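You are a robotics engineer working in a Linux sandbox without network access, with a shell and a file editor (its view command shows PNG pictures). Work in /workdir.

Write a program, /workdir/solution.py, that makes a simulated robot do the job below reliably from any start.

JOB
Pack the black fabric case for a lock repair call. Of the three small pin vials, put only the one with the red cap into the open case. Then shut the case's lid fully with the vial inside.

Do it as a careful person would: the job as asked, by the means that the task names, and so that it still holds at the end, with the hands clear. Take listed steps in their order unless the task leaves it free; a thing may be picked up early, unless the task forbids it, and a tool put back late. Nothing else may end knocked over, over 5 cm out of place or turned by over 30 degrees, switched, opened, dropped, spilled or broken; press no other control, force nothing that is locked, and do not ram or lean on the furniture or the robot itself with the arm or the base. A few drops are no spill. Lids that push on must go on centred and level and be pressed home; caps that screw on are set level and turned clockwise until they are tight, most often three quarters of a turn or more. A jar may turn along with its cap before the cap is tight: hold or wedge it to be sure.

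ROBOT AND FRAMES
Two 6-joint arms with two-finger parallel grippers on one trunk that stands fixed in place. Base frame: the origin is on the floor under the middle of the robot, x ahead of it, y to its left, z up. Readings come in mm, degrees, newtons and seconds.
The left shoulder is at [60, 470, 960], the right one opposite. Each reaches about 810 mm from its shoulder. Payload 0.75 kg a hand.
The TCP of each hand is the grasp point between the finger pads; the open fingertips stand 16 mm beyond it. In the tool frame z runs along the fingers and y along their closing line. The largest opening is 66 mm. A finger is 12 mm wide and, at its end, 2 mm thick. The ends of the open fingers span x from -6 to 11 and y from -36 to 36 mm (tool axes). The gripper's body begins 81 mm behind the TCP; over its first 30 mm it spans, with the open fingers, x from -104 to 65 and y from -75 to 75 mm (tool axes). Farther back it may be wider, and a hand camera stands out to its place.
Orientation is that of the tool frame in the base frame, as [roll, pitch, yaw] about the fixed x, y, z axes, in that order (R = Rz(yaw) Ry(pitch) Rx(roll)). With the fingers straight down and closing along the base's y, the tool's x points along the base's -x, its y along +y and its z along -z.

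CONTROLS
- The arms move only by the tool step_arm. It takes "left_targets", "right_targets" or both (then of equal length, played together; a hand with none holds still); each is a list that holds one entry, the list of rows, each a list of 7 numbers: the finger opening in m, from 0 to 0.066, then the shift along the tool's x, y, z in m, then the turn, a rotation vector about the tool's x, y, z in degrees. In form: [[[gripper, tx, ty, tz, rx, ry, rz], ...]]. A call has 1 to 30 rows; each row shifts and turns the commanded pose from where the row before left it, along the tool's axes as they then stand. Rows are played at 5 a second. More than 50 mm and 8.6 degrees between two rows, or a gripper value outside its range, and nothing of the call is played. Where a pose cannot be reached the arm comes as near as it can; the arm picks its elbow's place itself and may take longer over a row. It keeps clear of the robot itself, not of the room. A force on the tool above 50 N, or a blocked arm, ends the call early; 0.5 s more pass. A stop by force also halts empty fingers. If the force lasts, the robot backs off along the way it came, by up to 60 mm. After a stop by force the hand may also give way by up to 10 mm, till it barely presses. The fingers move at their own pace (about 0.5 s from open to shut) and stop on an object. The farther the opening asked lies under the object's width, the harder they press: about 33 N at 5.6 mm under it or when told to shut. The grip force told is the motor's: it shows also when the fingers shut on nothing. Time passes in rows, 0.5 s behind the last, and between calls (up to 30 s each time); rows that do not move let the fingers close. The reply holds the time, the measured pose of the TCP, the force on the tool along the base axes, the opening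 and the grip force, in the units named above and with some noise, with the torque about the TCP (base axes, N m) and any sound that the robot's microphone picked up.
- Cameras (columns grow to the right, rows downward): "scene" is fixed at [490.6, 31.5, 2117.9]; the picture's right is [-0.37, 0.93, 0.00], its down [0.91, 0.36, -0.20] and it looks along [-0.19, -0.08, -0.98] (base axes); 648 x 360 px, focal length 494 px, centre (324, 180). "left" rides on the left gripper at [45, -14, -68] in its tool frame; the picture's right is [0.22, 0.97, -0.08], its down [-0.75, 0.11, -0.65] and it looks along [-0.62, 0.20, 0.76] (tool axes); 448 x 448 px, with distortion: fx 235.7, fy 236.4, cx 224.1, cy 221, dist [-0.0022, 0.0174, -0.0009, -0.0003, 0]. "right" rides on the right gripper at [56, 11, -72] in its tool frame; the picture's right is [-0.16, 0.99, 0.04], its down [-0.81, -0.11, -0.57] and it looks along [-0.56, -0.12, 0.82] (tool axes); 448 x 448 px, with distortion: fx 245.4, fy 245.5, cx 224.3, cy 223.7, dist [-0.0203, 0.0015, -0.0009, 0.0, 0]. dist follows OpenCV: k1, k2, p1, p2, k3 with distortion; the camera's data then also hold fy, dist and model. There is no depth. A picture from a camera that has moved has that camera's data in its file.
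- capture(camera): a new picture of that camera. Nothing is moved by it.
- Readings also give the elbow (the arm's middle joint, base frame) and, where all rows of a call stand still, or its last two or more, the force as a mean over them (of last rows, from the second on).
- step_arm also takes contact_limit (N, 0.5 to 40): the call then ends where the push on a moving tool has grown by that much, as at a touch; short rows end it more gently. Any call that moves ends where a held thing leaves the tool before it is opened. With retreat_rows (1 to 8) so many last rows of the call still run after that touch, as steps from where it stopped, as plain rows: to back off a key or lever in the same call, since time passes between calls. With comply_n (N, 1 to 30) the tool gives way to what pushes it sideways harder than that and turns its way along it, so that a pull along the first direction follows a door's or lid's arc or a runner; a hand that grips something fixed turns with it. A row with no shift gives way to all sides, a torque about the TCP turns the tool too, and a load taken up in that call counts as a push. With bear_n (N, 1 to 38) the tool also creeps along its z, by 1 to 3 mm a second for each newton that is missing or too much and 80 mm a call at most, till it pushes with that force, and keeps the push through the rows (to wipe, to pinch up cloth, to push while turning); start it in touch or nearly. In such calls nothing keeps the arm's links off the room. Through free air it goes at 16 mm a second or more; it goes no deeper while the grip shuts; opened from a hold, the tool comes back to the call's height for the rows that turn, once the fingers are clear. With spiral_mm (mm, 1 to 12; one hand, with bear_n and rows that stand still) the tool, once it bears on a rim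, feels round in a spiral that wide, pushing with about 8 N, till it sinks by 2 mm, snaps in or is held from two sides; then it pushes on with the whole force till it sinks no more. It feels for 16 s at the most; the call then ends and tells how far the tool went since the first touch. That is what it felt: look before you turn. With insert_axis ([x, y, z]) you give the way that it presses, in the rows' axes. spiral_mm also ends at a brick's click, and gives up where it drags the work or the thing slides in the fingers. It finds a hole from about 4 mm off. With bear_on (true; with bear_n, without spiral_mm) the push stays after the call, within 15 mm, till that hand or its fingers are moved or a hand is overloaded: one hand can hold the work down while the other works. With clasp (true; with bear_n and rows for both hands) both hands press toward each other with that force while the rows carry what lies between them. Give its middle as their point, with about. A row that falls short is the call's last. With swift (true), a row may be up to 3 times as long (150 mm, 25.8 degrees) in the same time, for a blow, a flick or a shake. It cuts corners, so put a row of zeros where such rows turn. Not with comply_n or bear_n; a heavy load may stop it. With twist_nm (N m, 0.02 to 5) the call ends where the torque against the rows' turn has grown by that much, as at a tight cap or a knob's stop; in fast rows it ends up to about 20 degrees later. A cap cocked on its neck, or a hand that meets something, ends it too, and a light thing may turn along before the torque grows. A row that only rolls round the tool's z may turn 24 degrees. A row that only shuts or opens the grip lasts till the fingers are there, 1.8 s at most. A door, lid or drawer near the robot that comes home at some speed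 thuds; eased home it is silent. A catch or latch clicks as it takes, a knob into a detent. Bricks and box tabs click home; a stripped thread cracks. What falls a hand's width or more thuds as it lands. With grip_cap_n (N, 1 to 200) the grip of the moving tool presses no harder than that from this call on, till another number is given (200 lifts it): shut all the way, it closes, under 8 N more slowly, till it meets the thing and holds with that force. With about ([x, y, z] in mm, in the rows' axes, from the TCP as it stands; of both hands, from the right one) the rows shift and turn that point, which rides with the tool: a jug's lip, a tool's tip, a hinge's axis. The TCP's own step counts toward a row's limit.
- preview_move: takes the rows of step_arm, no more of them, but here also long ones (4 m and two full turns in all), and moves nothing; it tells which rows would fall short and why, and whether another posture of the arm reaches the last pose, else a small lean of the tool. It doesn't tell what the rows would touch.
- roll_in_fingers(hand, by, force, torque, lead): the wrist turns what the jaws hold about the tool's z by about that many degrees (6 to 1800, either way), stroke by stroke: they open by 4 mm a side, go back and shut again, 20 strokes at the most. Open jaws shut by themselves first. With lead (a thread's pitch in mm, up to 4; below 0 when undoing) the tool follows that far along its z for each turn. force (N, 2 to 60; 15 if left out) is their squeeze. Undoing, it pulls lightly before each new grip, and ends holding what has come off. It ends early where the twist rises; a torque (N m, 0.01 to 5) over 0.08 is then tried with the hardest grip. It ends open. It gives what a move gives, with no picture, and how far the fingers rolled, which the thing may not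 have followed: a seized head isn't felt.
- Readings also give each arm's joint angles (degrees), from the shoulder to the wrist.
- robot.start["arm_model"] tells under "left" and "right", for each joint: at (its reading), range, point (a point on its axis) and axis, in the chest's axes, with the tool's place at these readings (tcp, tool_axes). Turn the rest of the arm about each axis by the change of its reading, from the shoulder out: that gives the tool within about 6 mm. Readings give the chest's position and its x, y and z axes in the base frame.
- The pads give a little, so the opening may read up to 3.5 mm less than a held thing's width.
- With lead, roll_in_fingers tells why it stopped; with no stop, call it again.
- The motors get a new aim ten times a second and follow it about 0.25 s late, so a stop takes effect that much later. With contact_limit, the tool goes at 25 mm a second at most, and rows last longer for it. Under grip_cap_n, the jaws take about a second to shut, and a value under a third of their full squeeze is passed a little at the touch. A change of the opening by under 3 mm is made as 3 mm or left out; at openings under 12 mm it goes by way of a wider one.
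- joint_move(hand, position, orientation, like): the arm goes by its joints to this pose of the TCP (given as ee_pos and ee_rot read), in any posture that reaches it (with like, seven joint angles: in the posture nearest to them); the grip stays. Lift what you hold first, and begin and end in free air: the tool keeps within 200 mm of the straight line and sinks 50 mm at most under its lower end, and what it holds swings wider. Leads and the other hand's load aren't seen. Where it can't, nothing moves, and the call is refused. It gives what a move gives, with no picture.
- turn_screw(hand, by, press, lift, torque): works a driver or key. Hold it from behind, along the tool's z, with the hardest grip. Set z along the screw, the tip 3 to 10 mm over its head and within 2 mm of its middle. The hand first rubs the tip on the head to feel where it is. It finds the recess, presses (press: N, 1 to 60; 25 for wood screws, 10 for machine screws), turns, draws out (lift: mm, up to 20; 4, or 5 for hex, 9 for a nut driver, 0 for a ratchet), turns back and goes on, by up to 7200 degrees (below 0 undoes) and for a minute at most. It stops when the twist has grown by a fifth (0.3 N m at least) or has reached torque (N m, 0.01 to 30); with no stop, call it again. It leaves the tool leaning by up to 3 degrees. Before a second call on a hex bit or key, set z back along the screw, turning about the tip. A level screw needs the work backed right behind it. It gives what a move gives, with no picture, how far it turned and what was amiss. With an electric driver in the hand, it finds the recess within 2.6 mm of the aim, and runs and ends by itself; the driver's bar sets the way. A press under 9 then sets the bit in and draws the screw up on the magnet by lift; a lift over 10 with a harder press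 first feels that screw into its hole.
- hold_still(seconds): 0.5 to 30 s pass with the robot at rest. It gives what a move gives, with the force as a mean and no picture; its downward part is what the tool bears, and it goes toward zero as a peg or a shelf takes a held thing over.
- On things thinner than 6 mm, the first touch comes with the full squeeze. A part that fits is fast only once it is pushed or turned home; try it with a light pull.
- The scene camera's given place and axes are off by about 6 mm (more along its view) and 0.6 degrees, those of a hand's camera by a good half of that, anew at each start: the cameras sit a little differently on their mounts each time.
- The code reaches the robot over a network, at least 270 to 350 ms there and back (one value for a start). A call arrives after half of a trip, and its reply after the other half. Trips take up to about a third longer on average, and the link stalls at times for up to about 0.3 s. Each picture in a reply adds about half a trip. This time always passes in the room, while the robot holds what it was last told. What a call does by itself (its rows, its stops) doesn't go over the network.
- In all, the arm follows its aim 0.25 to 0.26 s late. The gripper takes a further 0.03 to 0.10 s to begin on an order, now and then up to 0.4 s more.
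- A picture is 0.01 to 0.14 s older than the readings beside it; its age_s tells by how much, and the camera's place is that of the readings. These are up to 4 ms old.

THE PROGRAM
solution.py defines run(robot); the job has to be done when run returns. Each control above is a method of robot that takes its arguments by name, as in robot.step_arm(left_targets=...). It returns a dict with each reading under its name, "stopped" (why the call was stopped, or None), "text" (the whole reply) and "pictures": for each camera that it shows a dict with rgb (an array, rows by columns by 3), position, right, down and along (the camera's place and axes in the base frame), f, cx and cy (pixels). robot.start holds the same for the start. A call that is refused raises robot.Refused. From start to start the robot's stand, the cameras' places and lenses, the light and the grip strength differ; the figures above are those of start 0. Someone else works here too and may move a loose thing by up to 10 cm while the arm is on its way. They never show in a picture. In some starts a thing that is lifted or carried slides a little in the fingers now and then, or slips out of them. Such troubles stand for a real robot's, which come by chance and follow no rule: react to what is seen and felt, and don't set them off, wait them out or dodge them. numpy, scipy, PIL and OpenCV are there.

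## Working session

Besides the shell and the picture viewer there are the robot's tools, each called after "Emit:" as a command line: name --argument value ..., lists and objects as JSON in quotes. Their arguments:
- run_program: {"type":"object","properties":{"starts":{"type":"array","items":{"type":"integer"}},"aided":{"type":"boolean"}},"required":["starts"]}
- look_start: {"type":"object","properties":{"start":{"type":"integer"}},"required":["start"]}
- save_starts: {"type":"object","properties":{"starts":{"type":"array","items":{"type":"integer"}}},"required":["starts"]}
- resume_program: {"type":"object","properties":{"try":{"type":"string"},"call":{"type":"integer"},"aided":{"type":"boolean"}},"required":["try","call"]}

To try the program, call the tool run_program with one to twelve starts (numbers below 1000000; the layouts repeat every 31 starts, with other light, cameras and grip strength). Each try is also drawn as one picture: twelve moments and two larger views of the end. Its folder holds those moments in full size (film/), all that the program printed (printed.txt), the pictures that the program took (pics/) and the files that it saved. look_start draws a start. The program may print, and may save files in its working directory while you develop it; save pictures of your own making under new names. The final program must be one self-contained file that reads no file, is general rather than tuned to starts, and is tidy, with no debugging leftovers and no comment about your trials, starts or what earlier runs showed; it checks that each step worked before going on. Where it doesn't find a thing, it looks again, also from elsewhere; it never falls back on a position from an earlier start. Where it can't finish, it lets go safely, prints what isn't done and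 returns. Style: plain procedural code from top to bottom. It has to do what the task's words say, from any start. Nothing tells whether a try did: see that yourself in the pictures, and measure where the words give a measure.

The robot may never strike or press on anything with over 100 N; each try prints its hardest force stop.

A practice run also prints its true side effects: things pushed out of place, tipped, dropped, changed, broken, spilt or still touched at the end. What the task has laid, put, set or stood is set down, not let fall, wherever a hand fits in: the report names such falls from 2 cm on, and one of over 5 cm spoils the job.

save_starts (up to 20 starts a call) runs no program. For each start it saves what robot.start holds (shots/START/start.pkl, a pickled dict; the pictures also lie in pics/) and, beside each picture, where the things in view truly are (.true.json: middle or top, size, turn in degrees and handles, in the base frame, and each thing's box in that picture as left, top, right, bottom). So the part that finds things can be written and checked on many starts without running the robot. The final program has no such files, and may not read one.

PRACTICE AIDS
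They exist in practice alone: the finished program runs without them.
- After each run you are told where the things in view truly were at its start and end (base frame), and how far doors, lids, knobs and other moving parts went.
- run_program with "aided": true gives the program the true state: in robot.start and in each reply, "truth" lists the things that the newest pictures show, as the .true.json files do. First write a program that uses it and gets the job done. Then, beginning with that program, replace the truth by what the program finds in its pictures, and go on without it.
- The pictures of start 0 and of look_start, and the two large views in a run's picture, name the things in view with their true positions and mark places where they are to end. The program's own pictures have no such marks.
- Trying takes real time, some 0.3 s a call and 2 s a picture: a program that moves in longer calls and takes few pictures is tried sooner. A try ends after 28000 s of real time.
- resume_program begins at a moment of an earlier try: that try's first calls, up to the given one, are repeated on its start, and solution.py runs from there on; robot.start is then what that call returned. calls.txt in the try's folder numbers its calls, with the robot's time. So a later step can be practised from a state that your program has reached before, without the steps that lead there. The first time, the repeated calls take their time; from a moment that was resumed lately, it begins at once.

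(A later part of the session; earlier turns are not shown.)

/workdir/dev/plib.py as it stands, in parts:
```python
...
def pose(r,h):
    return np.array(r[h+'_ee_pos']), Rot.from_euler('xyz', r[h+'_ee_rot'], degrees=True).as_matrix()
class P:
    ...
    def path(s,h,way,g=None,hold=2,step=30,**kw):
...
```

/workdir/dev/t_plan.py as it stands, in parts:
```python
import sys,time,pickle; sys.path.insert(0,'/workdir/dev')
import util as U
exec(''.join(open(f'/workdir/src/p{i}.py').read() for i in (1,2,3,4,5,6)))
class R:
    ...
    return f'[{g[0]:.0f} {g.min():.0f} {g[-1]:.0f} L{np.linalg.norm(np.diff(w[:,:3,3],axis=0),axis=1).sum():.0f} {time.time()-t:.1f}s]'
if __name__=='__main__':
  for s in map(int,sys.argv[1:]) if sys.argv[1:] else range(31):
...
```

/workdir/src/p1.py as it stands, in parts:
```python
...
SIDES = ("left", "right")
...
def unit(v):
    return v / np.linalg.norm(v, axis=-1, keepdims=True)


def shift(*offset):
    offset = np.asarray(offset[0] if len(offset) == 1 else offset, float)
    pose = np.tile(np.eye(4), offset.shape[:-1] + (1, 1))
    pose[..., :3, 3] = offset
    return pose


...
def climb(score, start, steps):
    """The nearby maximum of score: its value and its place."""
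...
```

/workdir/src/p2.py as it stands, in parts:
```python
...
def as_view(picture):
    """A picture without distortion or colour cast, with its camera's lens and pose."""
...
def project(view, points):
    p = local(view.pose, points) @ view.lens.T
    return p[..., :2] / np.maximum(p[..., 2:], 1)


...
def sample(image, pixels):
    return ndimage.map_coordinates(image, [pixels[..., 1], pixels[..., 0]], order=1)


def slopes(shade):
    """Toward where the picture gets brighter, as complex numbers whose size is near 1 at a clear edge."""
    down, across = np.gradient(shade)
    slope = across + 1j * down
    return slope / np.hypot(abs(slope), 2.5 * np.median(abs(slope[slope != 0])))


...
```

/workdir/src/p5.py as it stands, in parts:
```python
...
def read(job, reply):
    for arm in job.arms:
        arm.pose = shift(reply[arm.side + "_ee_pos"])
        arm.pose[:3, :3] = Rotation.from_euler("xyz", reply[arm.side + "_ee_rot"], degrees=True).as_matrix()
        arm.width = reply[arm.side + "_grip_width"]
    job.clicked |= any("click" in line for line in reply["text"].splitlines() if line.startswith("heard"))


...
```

View /workdir/z.png

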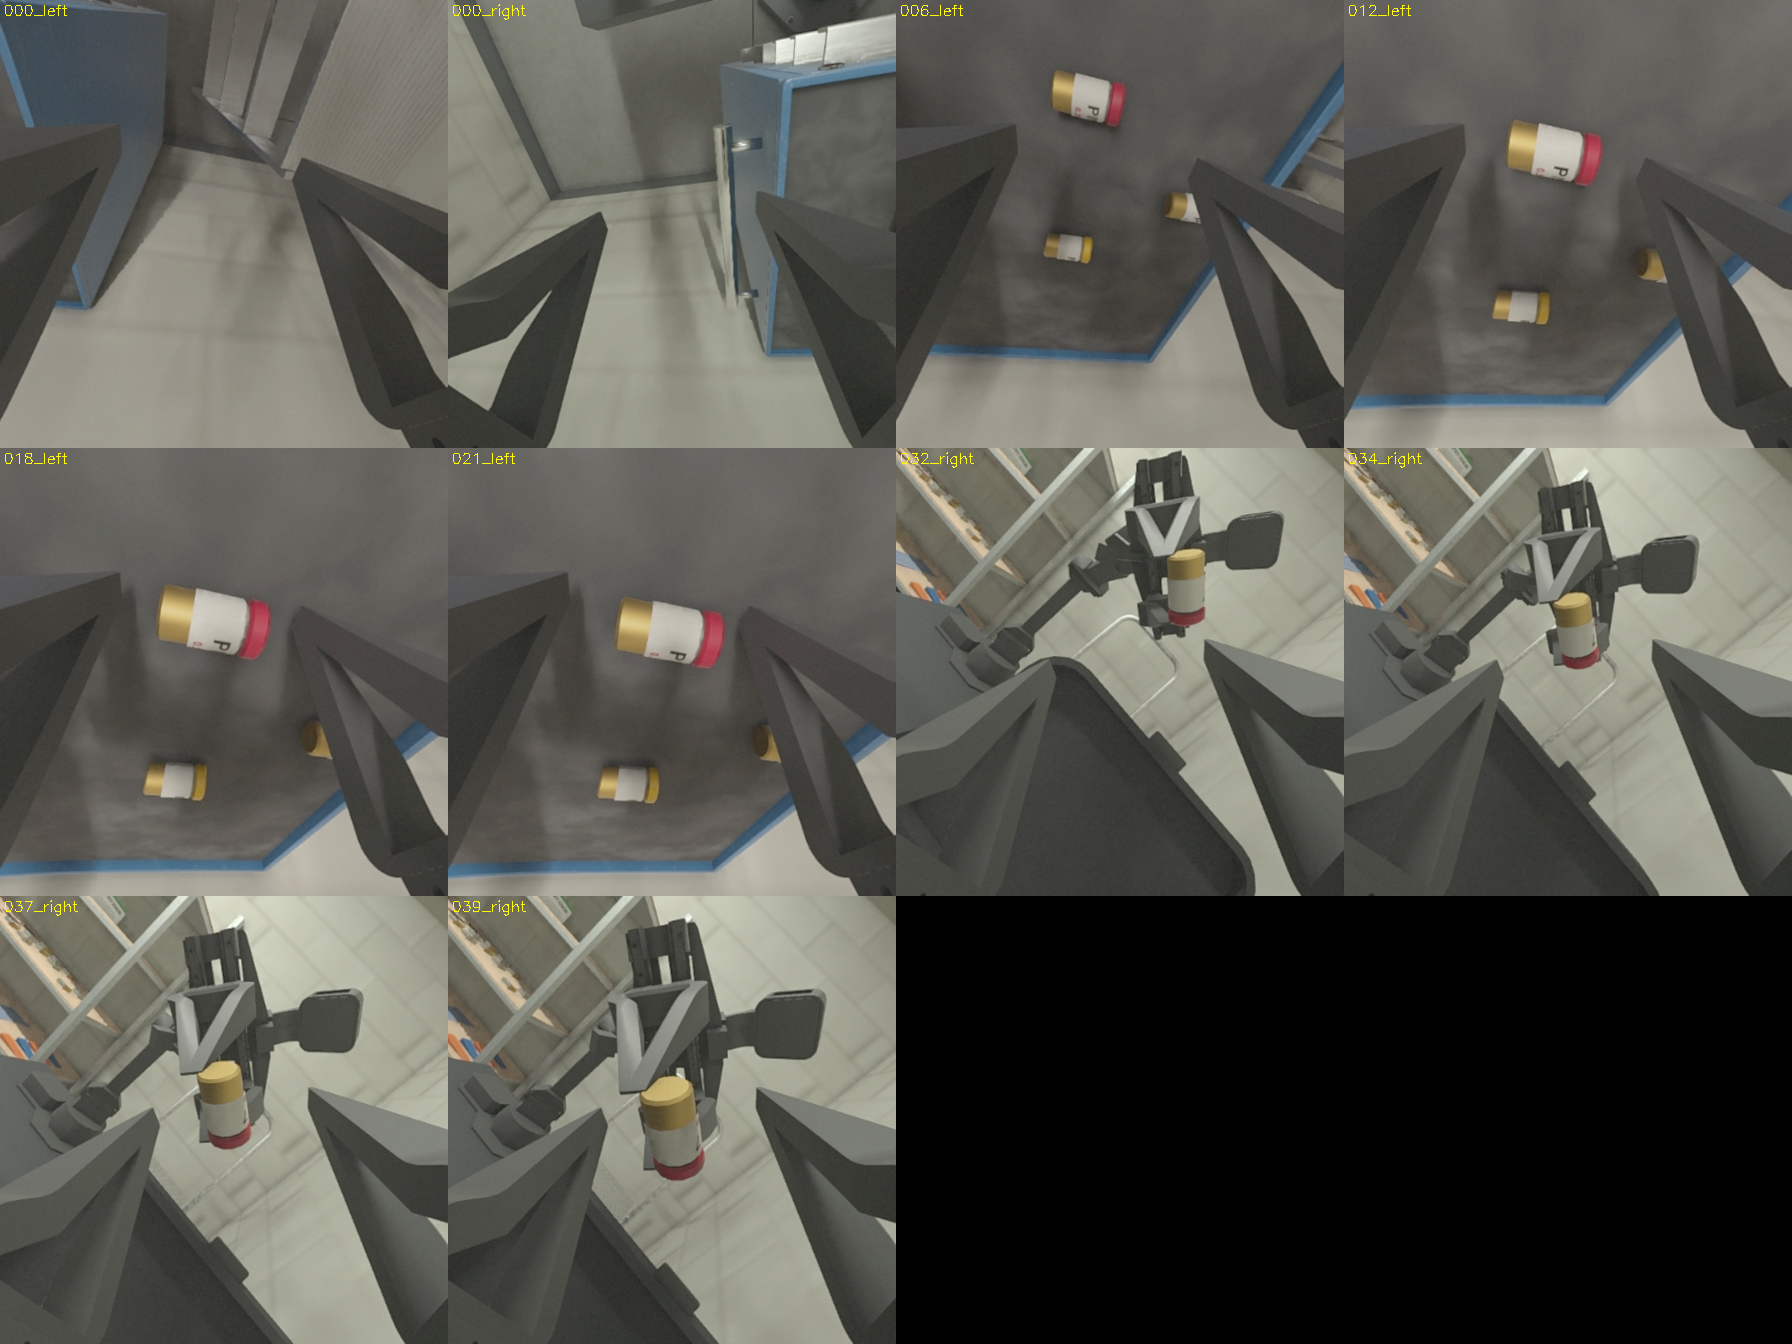

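```bash
cd /workdir; cat dev/tips.py; python3 - <<'E'
import cv2,numpy as np
g=lambda im:(255*(im/255.)**.55).astype(np.uint8)
a=g(cv2.imread('runs/007_start0/pics/039_right.png'))[80:320,110:350]
b=g(cv2.imread('runs/007_start0/pics/021_left.png'))[70:310,90:330]
cv2.imwrite('z.png',np.hstack([cv2.resize(x,None,fx=3.5,fy=3.5,interpolation=cv2.INTER_CUBIC) for x in (a,b)]))
E
```

```text
from util import *
out=[]
for s in range(12):
  d=pickle.load(open(f'/workdir/shots/{s}/start.pkl','rb'))
  for h in ('left','right'):
    R=Rot.from_euler('xyz',d[h+'_ee_rot'],degrees=True).as_matrix(); p=np.array(d[h+'_ee_pos']); c=d['pictures'][h]
    k=3
    im=cv2.resize(gam(c['rgb'][:,:,::-1],0.5),None,fx=k,fy=k,interpolation=cv2.INTER_CUBIC)
    for sy in (-1,1):
        P=np.array([[x,sy*33,16] for x in np.linspace(-6,6,13)]+[[x,sy*33,z] for x in (-6,6) for z in np.linspace(0,16,9)])
        uv=proj(c,P@R.T+p); dots(im,uv,(0,255,0),k)
    for sy in (-1,1):
        u,v=(proj(c,R@np.array([0,sy*33,12])+p)[0]*k).astype(int)
        out.append(im[v-100:v+100,u-100:u+100])
cv2.imwrite('/workdir/z.png',np.vstack([np.hstack(out[i:i+8]) for i in range(0,48,8)]))
```

View /workdir/z.png

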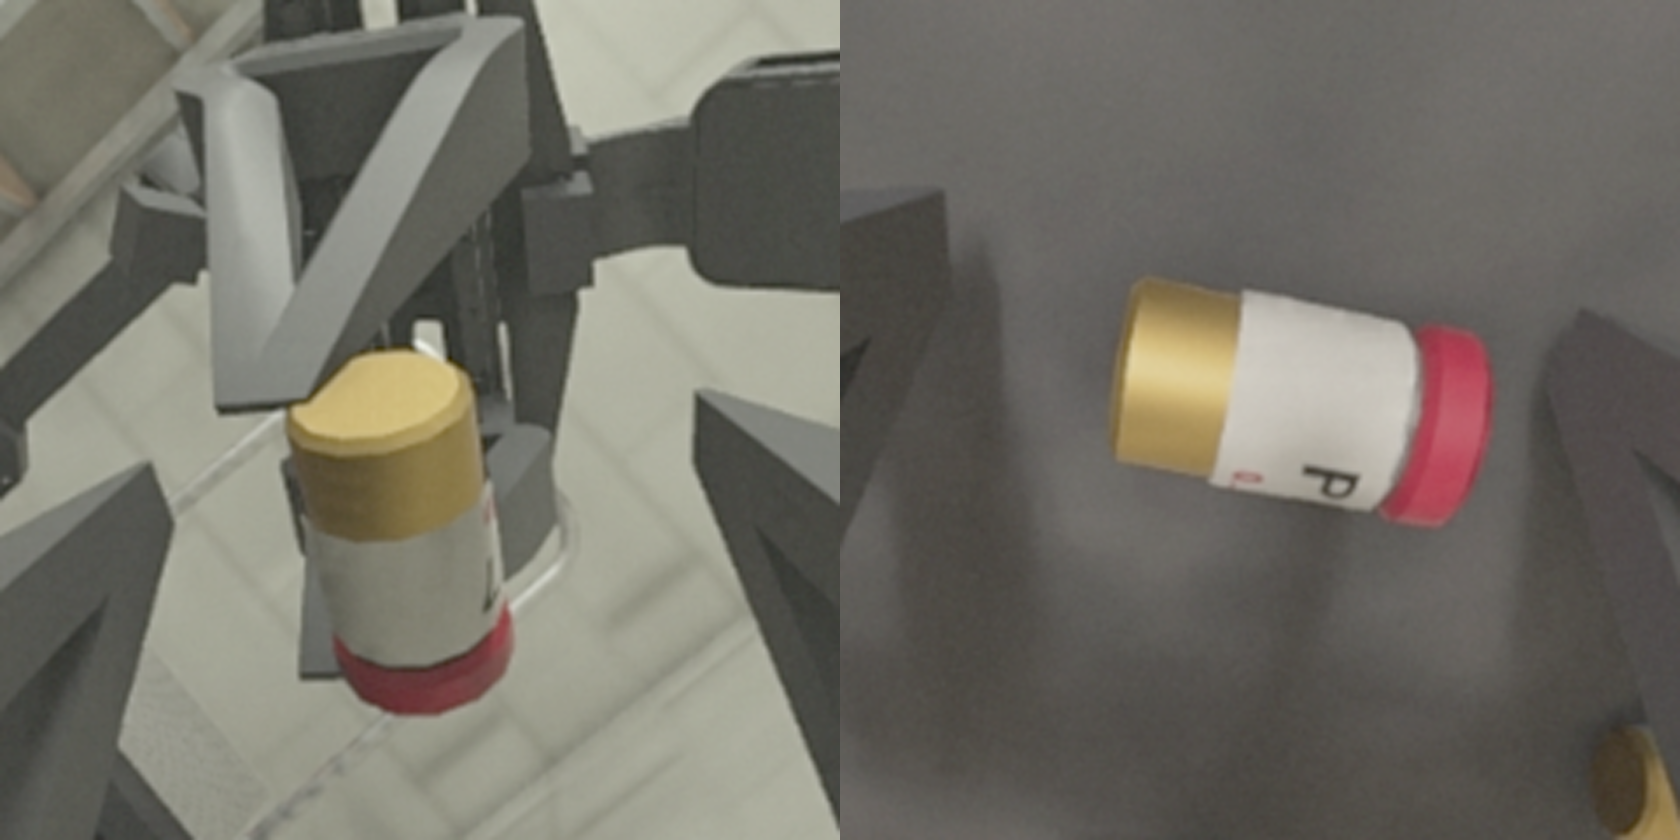

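```bash
cd /workdir; cat > dev/t_fing.py <<'E'
import sys,time,pickle; sys.path.insert(0,'/workdir/dev')
exec(''.join(open(f'/workdir/src/p{i}.py').read() for i in (1,2,3)))
V=[]
for s in range(40):
    S=pickle.load(open(f'/workdir/shots/{s}/start.pkl','rb'))
    for h in SIDES:
        T=shift(S[h+'_ee_pos']); T[:3,:3]=Rotation.from_euler('xyz',S[h+'_ee_rot'],degrees=True).as_matrix()
        v=as_view(S['pictures'][h]); v.pose=np.linalg.inv(T)@v.pose; v.G=slopes(v.shade); v.name=f'{s}{h[0]}'; v.off=np.zeros(3); V.append(v)
# per finger: xa xb y z  ridge_dx ridge_dy  edge_dx
M=np.array([[7,-1,34,16,.2,.45,.25]]*2,float)
def segs(M):
    P=[];A=[];N=[]
    for m,sg in zip(M,(-1,1)):
        a=np.array([m[0],sg*m[2],m[3]]); b=np.array([m[1],sg*m[2],m[3]])
        r=np.array([m[4],sg*m[5],-1]); e=np.array([-m[6],0,-1])
        for p0,d,ts in ((a,-r,-np.arange(3,26,1.5)),(a,unit(b-a),np.linspace(.15,.85,8)*np.linalg.norm(b-a)),(b,e,np.arange(2,40,2.))):
            P.append(p0+np.outer(ts,d)); A.append(np.tile(d*sg,(len(ts),1)))
    return np.vstack(P),np.vstack(A)
def pr(v,off,P,A):
    h=project(v,P-off); w=unit(project(v,P+A*.1-off)-h); return h,np.column_stack([-w[:,1],w[:,0]])
def score(v,off,P,A,G):
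    h,n=pr(v,off,P,A); return np.mean((sample(G,h)*(n@[1,-1j])).real)
if __name__=='__main__':
  for it in range(4):
    P,A=segs(M)
    for v in V:
        G2=ndimage.gaussian_filter(v.G,3)
        st=[a*v.pose[:3,0]+b*v.pose[:3,1]+c*v.pose[:3,2] for a in (-4,0,4) for b in (-8,-4,0,4,8) for c in (-6,0,6)]
        st.sort(key=lambda o:-score(v,o,P,A,G2))
        o=max((climb(lambda o:score(v,o,P,A,G2),o,[2,2,2]) for o in st[:3]),key=lambda b:b[0])[1]
        v.sc,v.off=climb(lambda o:score(v,o,P,A,v.G),o,[1,1,1])
        h,n=pr(v,v.off,P,A); t=np.arange(-7,7.1,.25); gy,gx=np.gradient(v.shade)
        q=h[:,None]+n[:,None]*t[:,None]; g=sample(gx,q)*n[:,:1]+sample(gy,q)*n[:,1:]
        k=g.argmax(1); v.pt=q[np.arange(len(k)),k]; v.w=(g.max(1)>0.08)*1.
    from scipy.sparse import lil_matrix
    def res(x):
        m=x[:14].reshape(2,7); P,A=segs(m); r=[]
        for i,v in enumerate(V):
            o=x[14+3*i:17+3*i]; h,n=pr(v,o,P,A); r+=[((h-v.pt)*n).sum(1)*v.w/2,o/3]
        return np.concatenate(r+[(m[:,3]-16)/1.5,(m[:,4]-.2)/.1])
    x=np.concatenate([M.ravel()]+[v.off for v in V]); n=len(P)+3
    sp=lil_matrix((len(res(x)),len(x))); sp[:,:14]=1
    for i in range(len(V)): sp[i*n:(i+1)*n,14+3*i:17+3*i]=1
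    r=least_squares(res,x,jac_sparsity=sp,loss='cauchy',max_nfev=30,x_scale='jac'); M=r.x[:14].reshape(2,7); O=r.x[14:].reshape(-1,3)
    print(np.round(M,2),r.cost,'off mean',O.mean(0).round(2),'sd',O.std(0).round(2),'score',np.round(np.percentile([v.sc for v in V],[0,10,50]),2),flush=True)
  P,A=segs(M); ims=[]
  for v,o in list(zip(V,O))[:16]:
    im=np.clip(255*(v.rgb/255)**.5,0,255).astype(np.uint8)[:,:,::-1].copy()
    for u,w in project(v,P-o): cv2.circle(im,(int(u+.5),int(w+.5)),1,(0,255,255),-1)
    cv2.putText(im,v.name+str(o.round(1))+' %.2f'%v.sc,(3,20),0,.6,(0,255,255),2); ims.append(im[:380])
  cv2.imwrite('/workdir/z.png',np.vstack([np.hstack(ims[i:i+4]) for i in range(0,16,4)]))
  pickle.dump((M,O),open('/workdir/dev/fing.pkl','wb'))
E
python3 dev/t_fing.py
```

```text
[[ 7.36 -2.59 34.04 15.64  0.2   0.47  0.21]
 [ 7.35 -2.83 34.06 16.03  0.2   0.46  0.21]] 759.1246588735146 off mean [-0.78  0.74 -4.07] sd [2.99 2.78 4.4 ] score [0.42 0.62 0.78]
[[ 7.51 -2.68 34.01 15.52  0.19  0.47  0.2 ]
 [ 7.41 -3.12 34.04 16.04  0.2   0.45  0.2 ]] 736.626770872304 off mean [-0.72  0.69 -4.05] sd [2.95 2.77 3.96] score [0.48 0.66 0.8 ]
[[ 7.53 -2.82 34.01 15.39  0.2   0.46  0.2 ]
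 [ 7.37 -3.27 34.06 16.07  0.2   0.45  0.19]] 733.6743615476169 off mean [-0.71  0.71 -4.13] sd [2.85 2.69 3.84] score [0.49 0.67 0.8 ]
[[ 7.61 -2.78 34.01 15.36  0.19  0.46  0.2 ]
 [ 7.39 -3.27 34.03 16.12  0.2   0.45  0.19]] 727.8876010350959 off mean [-0.68  0.69 -4.11] sd [2.85 2.69 3.91] score [0.49 0.67 0.81]
```

View /workdir/z.png

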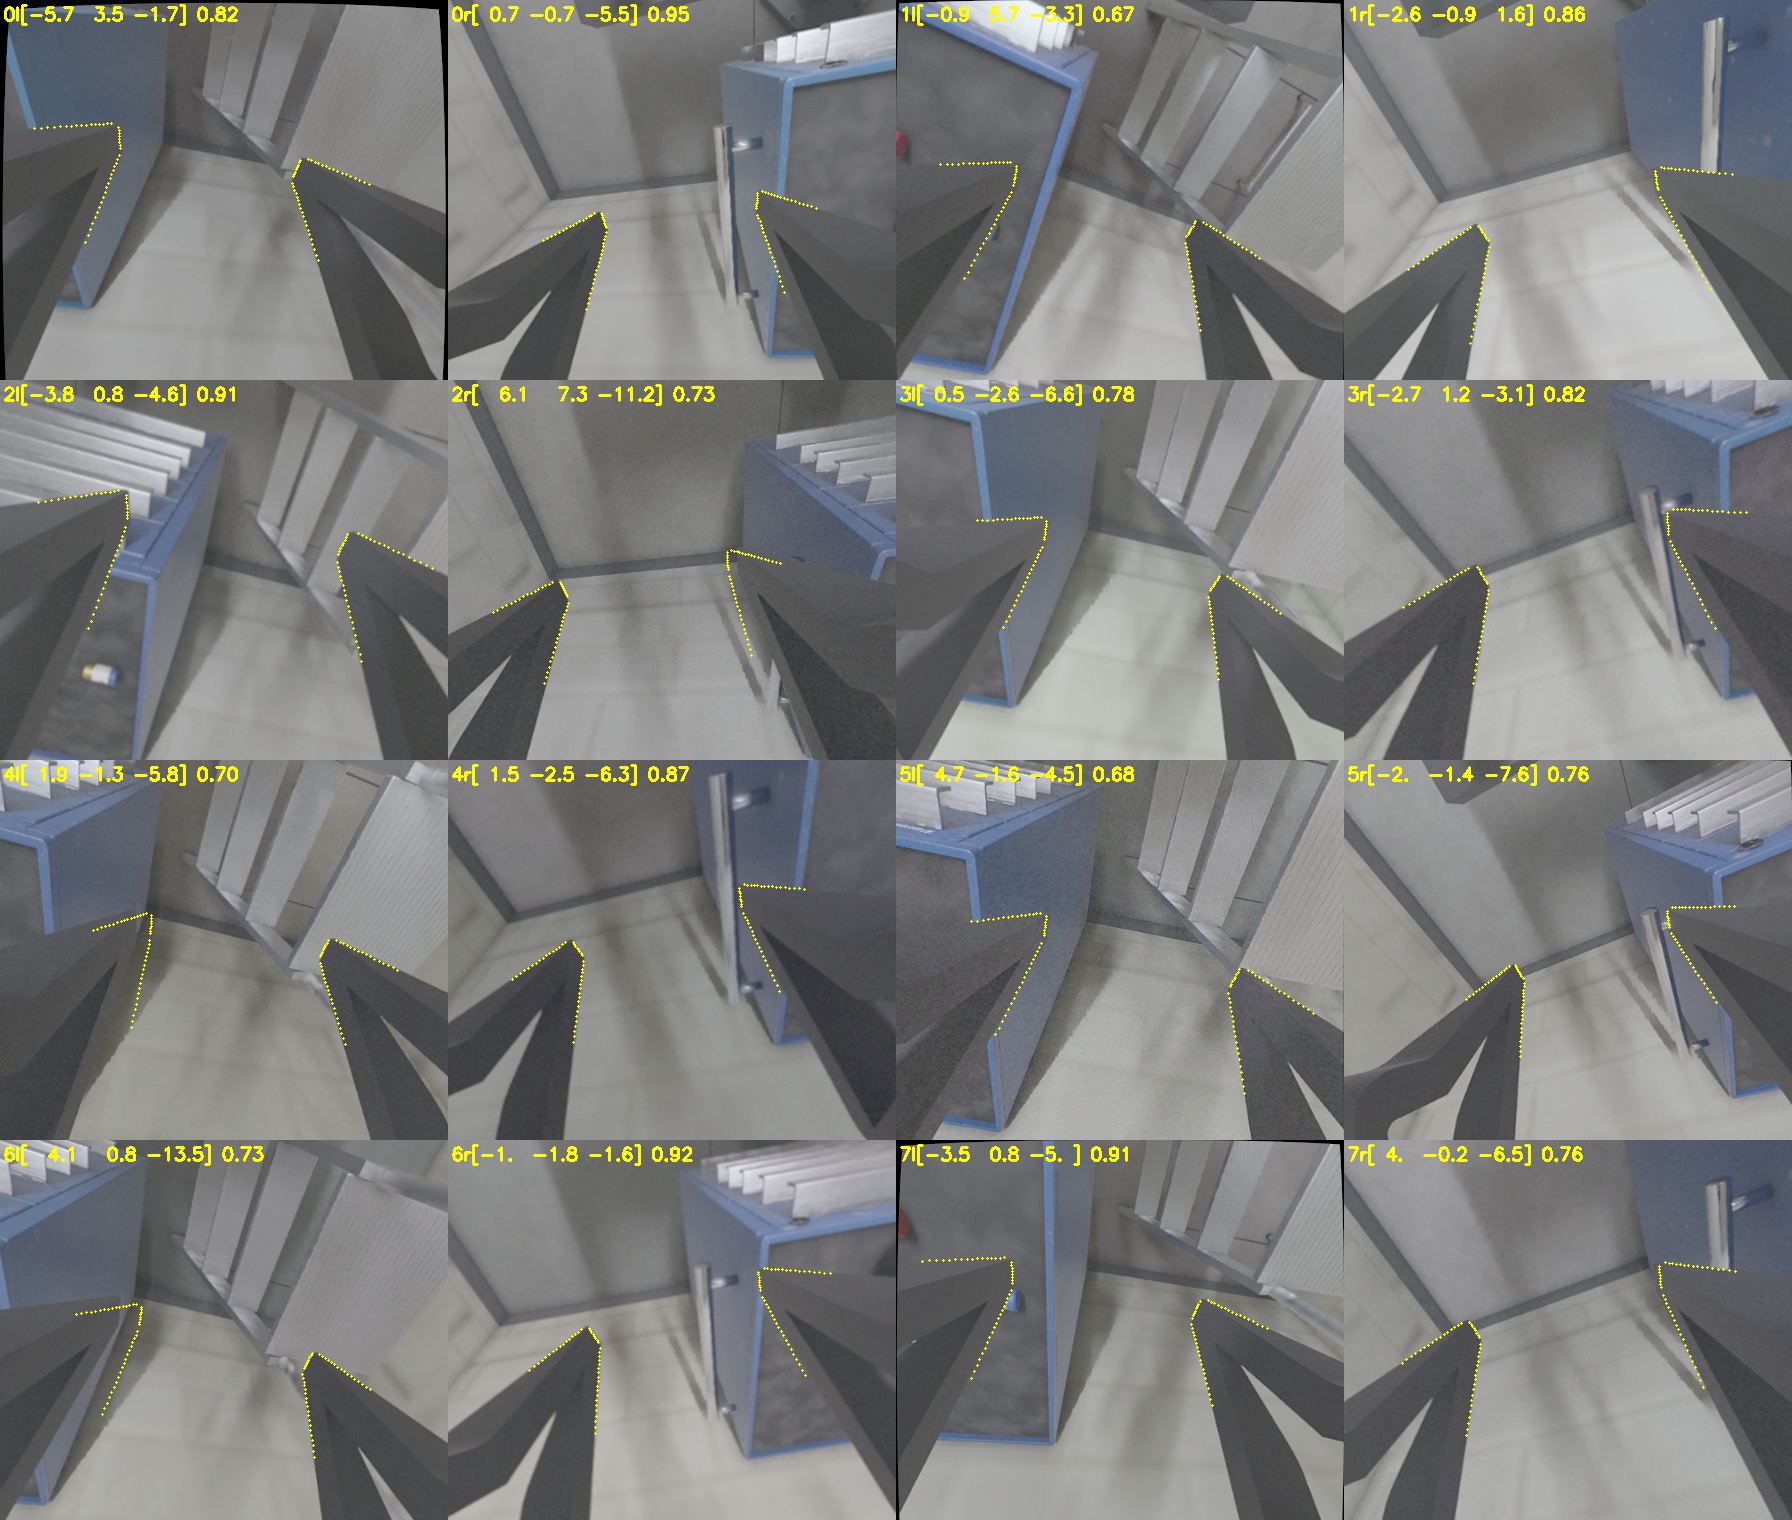

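```bash
cd /workdir; cat > dev/t_fing2.py <<'E'
import sys; sys.path.insert(0,'/workdir/dev')
from t_fing import *
for v in V:
    v.shade=np.log(cv2.GaussianBlur(v.rgb.max(axis=2),(0,0),0.8)+8); v.G=slopes(v.shade)
M=np.array([[7.5,-3,34,20,.2,.46,.2]]*2)
P,A=segs(M)
for v in V:
    G2=ndimage.gaussian_filter(v.G,2)
    st=[a*v.pose[:3,0]+b*v.pose[:3,1]+c*v.pose[:3,2] for a in np.arange(-8,9,2) for b in np.arange(-8,9,2) for c in (-8,-4,0,4,8)]
    st.sort(key=lambda o:-score(v,o,P,A,G2))
    v.sc,v.off=max((climb(lambda o:score(v,o,P,A,v.G),o,[1,1,1]) for o in st[:5]),key=lambda b:b[0])
    h,n=pr(v,v.off,P,A); t=np.arange(-4,4.1,.2); gy,gx=np.gradient(v.shade)
    q=h[:,None]+n[:,None]*t[:,None]; g=sample(gx,q)*n[:,:1]+sample(gy,q)*n[:,1:]
    k=g.argmax(1); v.pt=q[np.arange(len(k)),k]; v.w=(g.max(1)>0.08)*1.
print(np.round(np.percentile([v.sc for v in V],[0,10,25,50]),2))
W=[v for v in V if v.sc>0.75]; print(len(W))
def res(x):
    m=np.tile(x[:7],(2,1)); P,A=segs(m); r=[]
    for i,v in enumerate(W):
        o=x[7+3*i:10+3*i]; h,n=pr(v,o,P,A); d=((h-v.pt)*n).sum(1)*v.w/.7; r+=[d/(1+(d/2)**2)**.3/2,o/2.5]
    return np.concatenate(r)
r=least_squares(res,np.concatenate([M[0]]+[v.off for v in W]),method='lm',max_nfev=4000)
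O=r.x[7:].reshape(-1,3); cov=np.linalg.inv(r.jac.T@r.jac)
print(r.x[:7].round(2),np.sqrt(np.diag(cov))[:7].round(2),r.cost,O.mean(0).round(2),O.std(0).round(2),abs(O).max(0).round(1))
for v,o in list(zip(W,O))[:4]: print(v.name,o.round(1))
print([(v.name,v.off.round().tolist(),round(v.sc,2)) for v in V if v.sc<=0.75])
E
python3 dev/t_fing2.py
```

```text
[0.49 0.73 0.79 0.85]
69
[10.52  0.63 32.22 15.32  0.19  0.47  0.2 ] [0.89 1.09 0.67 1.78 0.   0.01 0.  ] 818.9589015012114 [ 0.    0.55 -0.  ] [2.64 2.82 2.95] [6.4 7.  8.8]
0l [-4.2  4.1  1.8]
0r [ 1.  -1.1 -0.9]
1r [-1.8 -1.7  5.6]
2l [-2.8  1.5 -0.5]
[('1l', [-1.0, 6.0, 1.0], np.float64(0.65)), ('4l', [-2.0, 3.0, 6.0], np.float64(0.72)), ('9l', [0.0, 4.0, -0.0], np.float64(0.73)), ('12l', [1.0, 0.0, -5.0], np.float64(0.7)), ('18l', [-5.0, 5.0, 9.0], np.float64(0.6)), ('18r', [3.0, -2.0, -4.0], np.float64(0.49)), ('21l', [-1.0, 1.0, 2.0], np.float64(0.73)), ('22l', [0.0, 2.0, 3.0], np.float64(0.75)), ('25l', [-0.0, 2.0, 1.0], np.float64(0.73)), ('27l', [-3.0, 4.0, 3.0], np.float64(0.7)), ('32l', [-1.0, 5.0, 4.0], np.float64(0.61))]
```

```bash
cd /workdir; ls; cat build.sh; wc -l src/*.py; cat src/p1.py src/p2.py
```

```text
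build.sh
dev
m0.png
m1.png
m2.png
mont.py
pics
runs
sheet.py
shots
solution.py
src
start0
summ.py
z.png
z1.png
zoom.py
#!/bin/bash
cd /workdir
cat src/p[1-9].py > solution.py
[ "$1" = dev ] && cat dev/footer.py >> solution.py
python3 -c "import ast;ast.parse(open('solution.py').read())"
  136 src/p1.py
  124 src/p2.py
   93 src/p3.py
  246 src/p4.py
   87 src/p5.py
  126 src/p6.py
  812 total
"""Put the red-capped pin vial into the black case, then shut the case's lid.

Lengths are in mm, angles in degrees, and poses are 4 x 4 matrices in the base frame.
"""
from itertools import product
from types import SimpleNamespace

import cv2
import numpy as np
from scipy import fft, ndimage
from scipy.optimize import least_squares, minimize
from scipy.spatial.transform import Rotation

X, Y, Z = np.eye(3)
SIDES = ("left", "right")

# The cart's top: half sizes of the mat, and the blue rim round it.
MAT = (216, 325)
RIM_WIDTH, RIM_HEIGHT = 10, 12

# The case: its origin is under the tray's middle, x runs along the hinge and y toward it.
CASE = (140, 98)
CORNER, WALL, FLOOR, BRIM = 35, 8, 12, 42
HINGE = np.array([0, 98, 43])
LID, CHAMFER = 37, 10

# A vial: its origin is its middle and z points to the cap. Its size is measured, from these guesses.
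VIAL_WIDTH, VIAL_LENGTH = 23, 41
CAP_HEIGHT, BODY_WIDTH = 0.35, 0.86     # as parts of the cap's width

OPEN, FINGERTIP = 66, 16


class Setback(Exception):
    """A step did not work; the text says what was seen or felt."""


# ---------------------------------------------------------------- geometry

def unit(v):
    return v / np.linalg.norm(v, axis=-1, keepdims=True)


def shift(*offset):
    offset = np.asarray(offset[0] if len(offset) == 1 else offset, float)
    pose = np.tile(np.eye(4), offset.shape[:-1] + (1, 1))
    pose[..., :3, 3] = offset
    return pose


def turn(axis, degrees=1.0):
    vector = np.multiply.outer(degrees, axis)
    pose = shift(np.zeros(vector.shape))
    pose[..., :3, :3] = Rotation.from_rotvec(vector.reshape(-1, 3), degrees=True).as_matrix().reshape(vector.shape + (3,))
    return pose


def pointing(origin, z, x_hint):
    """The pose at origin with its z along z and its x as near to x_hint as can be."""
    pose = shift(origin)
    y = unit(np.cross(z, x_hint))
    pose[:3, :3] = np.column_stack([np.cross(y, unit(z)), y, unit(z)])
    return pose


def moved(pose, points):
    return points @ np.swapaxes(pose[..., :3, :3], -1, -2) + pose[..., None, :3, 3]


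def local(pose, points):
    return (points - pose[:3, 3]) @ pose[:3, :3]


def step_between(a, b):
    """The shift and the rotation vector that lead from pose a to pose b, in a's axes."""
    step = np.linalg.inv(a) @ b
    return step[:3, 3], Rotation.from_matrix(step[:3, :3]).as_rotvec(degrees=True)


def lid_pose(case_pose, angle):
    """The lid's frame: its origin is the middle of its opening and z leads out through its top."""
    return case_pose @ shift(HINGE) @ turn(X, -np.asarray(angle, float)) @ shift(0, -CASE[1], 0)


def outline(half, corner, inset, z, spacing=8):
    """Points along a rounded rectangle drawn in by inset, and the directions in which it runs."""
    radius, corners = max(corner - inset, 0.5), []
    for k, signs in enumerate(((1, 1), (-1, 1), (-1, -1), (1, -1))):
        arc = np.radians(90 * k + np.linspace(0, 90, 7))
        corners.append(np.multiply(signs, np.subtract(half, inset + radius)) + radius * np.column_stack([np.cos(arc), np.sin(arc)]))
    points, along = spread(np.vstack(corners), spacing)
    return np.column_stack([points, np.full(len(points), z)]), np.column_stack([along, np.zeros(len(along))])


def spread(corners, spacing):
    """Evenly spaced points round a closed polygon, and the directions of its sides there."""
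    sides = np.roll(corners, -1, axis=0) - corners
    lengths = np.linalg.norm(sides, axis=1)
    ends = np.cumsum(lengths)
    at = np.arange(spacing / 2, ends[-1], spacing)
    k = np.searchsorted(ends, at)
    along = sides[k] / lengths[k, None]
    return corners[k] + along * (at - ends[k] + lengths[k])[:, None], along


def solid(a, b):
    """Signed distance to the region where both of two signed distances are negative."""
    return np.hypot(np.maximum(a, 0), np.maximum(b, 0)) + np.minimum(np.maximum(a, b), 0)


def outside(points, half, corner=0):
    """How far the points lie outside a rounded rectangle, seen from above."""
    return solid(abs(points[..., 0]) - half[0] + corner, abs(points[..., 1]) - half[1] + corner) - corner


def tray_distance(case, points):
    """Distance to the tray's wall."""
    p = local(case.pose, points)
    return solid(abs(outside(p, CASE, CORNER) + WALL / 2) - WALL / 2, p[..., 2] - BRIM)


def lid_distance(case, points):
    p = local(lid_pose(case.pose, case.lid), points)
    edge = outside(p, CASE, CORNER)
    wall = solid(abs(edge + WALL / 2) - WALL / 2, abs(p[..., 2] - (LID - CHAMFER) / 2) - (LID - CHAMFER) / 2)
    return np.minimum(wall, solid(edge + CHAMFER / 2, abs(p[..., 2] - LID + CHAMFER / 2) - CHAMFER / 2))


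def climb(score, start, steps):
    """The nearby maximum of score: its value and its place."""
    start = np.asarray(start, float)
    best = minimize(lambda u: -score(start + u * steps), np.zeros(len(start)), method="Nelder-Mead",
                    options=dict(initial_simplex=np.eye(len(start) + 1, len(start), -1), xatol=0.05, fatol=1e-3))
    return -best.fun, start + best.x * steps


# ---------------------------------------------------------------- seeing

def as_view(picture):
    """A picture without distortion or colour cast, with its camera's lens and pose."""
    lens = np.array([[picture["f"], 0, picture["cx"]], [0, picture.get("fy", picture["f"]), picture["cy"]], [0, 0, 1.0]])
    rgb = np.asarray(picture["rgb"], np.float32)
    if picture.get("dist") is not None:
        rgb = cv2.undistort(rgb, lens, np.array(picture["dist"], float))
    rgb = rgb / np.median((rgb + 1) / (rgb.mean(axis=2, keepdims=True) + 1), axis=(0, 1))
    pose = pointing(picture["position"], np.array(picture["along"], float), np.array(picture["right"], float))
    return SimpleNamespace(rgb=rgb, lens=lens, pose=pose, shade=np.log(cv2.GaussianBlur(rgb.mean(axis=2), (0, 0), 0.8) + 8))


def project(view, points):
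    p = local(view.pose, points) @ view.lens.T
    return p[..., :2] / np.maximum(p[..., 2:], 1)


def on_level(view, pixels, z):
    """Where the pixels' lines of sight meet the height z."""
    rays = np.insert(np.asarray(pixels, float), 2, 1, axis=-1) @ (view.pose[:3, :3] @ np.linalg.inv(view.lens)).T
    return view.pose[:3, 3] + rays * (z - view.pose[2, 3]) / np.minimum(rays[..., 2:], -1e-3)


def sample(image, pixels):
    return ndimage.map_coordinates(image, [pixels[..., 1], pixels[..., 0]], order=1)


def slopes(shade):
    """Toward where the picture gets brighter, as complex numbers whose size is near 1 at a clear edge."""
    down, across = np.gradient(shade)
    slope = across + 1j * down
    return slope / np.hypot(abs(slope), 2.5 * np.median(abs(slope[slope != 0])))


def from_above(view, image, middle, reach, cell):
    """The image laid on the level plane through middle (x along its rows), and its cells' places."""
    ticks = np.arange(-reach, reach, cell)
    places = middle + np.stack(np.broadcast_arrays(ticks, ticks[:, None], 0), axis=-1)
    return sample(image, project(view, places)), places


def best_match(field, places, points, weights, yaws):
    """Slide and turn a pattern of weighted points over a field seen from above; gives the best x, y and yaw.

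    Complex weights are directions, which turn with the pattern.
    """
    size, cell = len(field), places[0, 1, 0] - places[0, 0, 0]
    spectrum, found = fft.fft2(field.astype(np.complex64)), []
    for yaw in yaws:
        pattern = np.zeros((size, size), np.complex64)
        at = np.round(moved(turn(Z, yaw), points) / cell).astype(int) % size
        np.add.at(pattern, (at[:, 1], at[:, 0]), weights * (np.exp(1j * np.radians(yaw)) if np.iscomplexobj(weights) else 1))
        match = fft.ifft2(spectrum * fft.fft2(pattern).conj()).real
        peak = np.unravel_index(match.argmax(), match.shape)
        found.append((match[peak], *places[peak][:2], yaw))
    return max(found)[1:]


def find_cart(view, rough_height):
    """The pose of the mat's middle, from the blue rim, with x pointing away from the robot; or None."""
    red, green, blue = np.moveaxis(cv2.GaussianBlur(view.rgb, (0, 0), 0.8), 2, 0)
    blueness = np.clip((blue - red) / (red + green + blue + 30) - 0.03, 0, 0.2) / 0.2
    rim, along = outline(MAT, 0, -RIM_WIDTH / 2, RIM_HEIGHT)
    inward = np.cross(Z, along)
    middle = on_level(view, view.lens[:2, 2], rough_height + RIM_HEIGHT)
    field, places = from_above(view, cv2.GaussianBlur(blueness, (0, 0), 1.5), middle, 960, 6)
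    x, y, yaw = best_match(field, places, np.vstack([rim, rim + 25 * inward]), np.repeat([1, -1], len(rim)), np.arange(-90, 90, 1.5))

    def score(v):
        pose = shift(v[:3]) @ turn(Z, v[3])
        return np.mean(sample(blueness, project(view, moved(pose, rim))) - sample(blueness, project(view, moved(pose, rim + 8 * inward))))

    fit, v = climb(score, [x, y, rough_height, yaw], [4, 4, 10, 1])
    return shift(v[:3]) @ turn(Z, v[3]) if fit > 0.12 else None


BRIM_EDGES = [np.vstack(part) for part in zip(outline(CASE, CORNER, 0, BRIM), outline(CASE, CORNER, WALL, BRIM))]
BRIM_SIGNS = np.where(outside(BRIM_EDGES[0], CASE, CORNER) > -WALL / 2, 1, -1)    # the brim is brighter than both its sides
LID_EDGES = [np.vstack(part) for part in zip(*(outline(CASE, CORNER, inset, z) for inset, z in
                                               ((0, 0), (WALL, 0), (0, LID - CHAMFER), (CHAMFER, LID))))]


def in_sight(view, case, points):
    """Which of the points the lid doesn't hide."""
    sight = points[:, None] + unit(view.pose[:3, 3] - points)[:, None] * np.arange(4, 240, 5)[:, None]
    return lid_distance(case, sight).min(axis=1) > -0.5


def find_case(view, cart):
    """The case's pose and its lid's angle, from the edges of brim and lid; or None."""
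    field = slopes(view.shade)

    def placed(v):
        return SimpleNamespace(pose=shift(v[0], v[1], cart[2, 3]) @ turn(Z, v[2]), lid=np.clip(v[3], 0, 115))

    def parts(v):
        case = placed(v)
        return (case.pose, BRIM_EDGES), (lid_pose(case.pose, case.lid), LID_EDGES)

    def shown(v):
        return [in_sight(view, placed(v), moved(pose, edges[0])) for pose, edges in parts(v)]

    def score(v, seen):
        across = []
        for (pose, (points, along)), keep in zip(parts(v), seen):
            here, on = (project(view, moved(pose, p[keep])) for p in (points, points + along))
            across.append(sample(field, here) / (unit(on - here) @ [-1j, 1]))
        return (across[0].real @ BRIM_SIGNS[seen[0]] + 0.6 * np.sum((across[1] ** 2).real)) / len(BRIM_SIGNS)

    shade, places = from_above(view, view.shade, cart[:3, 3] + BRIM * Z, 400, 2.5)
    on_mat = outside(local(cart, places), MAT) < -2
    x, y, yaw = best_match(ndimage.gaussian_filter(slopes(shade) * on_mat, 0.7), places, BRIM_EDGES[0],
                           BRIM_SIGNS * (BRIM_EDGES[1][:, :2] @ [1j, -1]), np.arange(-90, 90, 1.5))
    guesses = [(x, y, yaw + half_turn, lid) for half_turn in (0, 180) for lid in range(40, 116, 3)]
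    guesses.sort(key=lambda v: -score(v, shown(v)))
    fits = [climb(lambda v, seen=shown(guess): score(v, seen), guess, [2, 2, 1, 2]) for guess in guesses[:4]]
    fit, v = max(fits, key=lambda found: found[0])
    case = placed(v)
    case.fit = fit
    case.alt = max(score(g, shown(g)) for g in guesses if abs(g[2] - v[2]) > 90 or abs(g[3] - v[3]) > 15)
    return case
```

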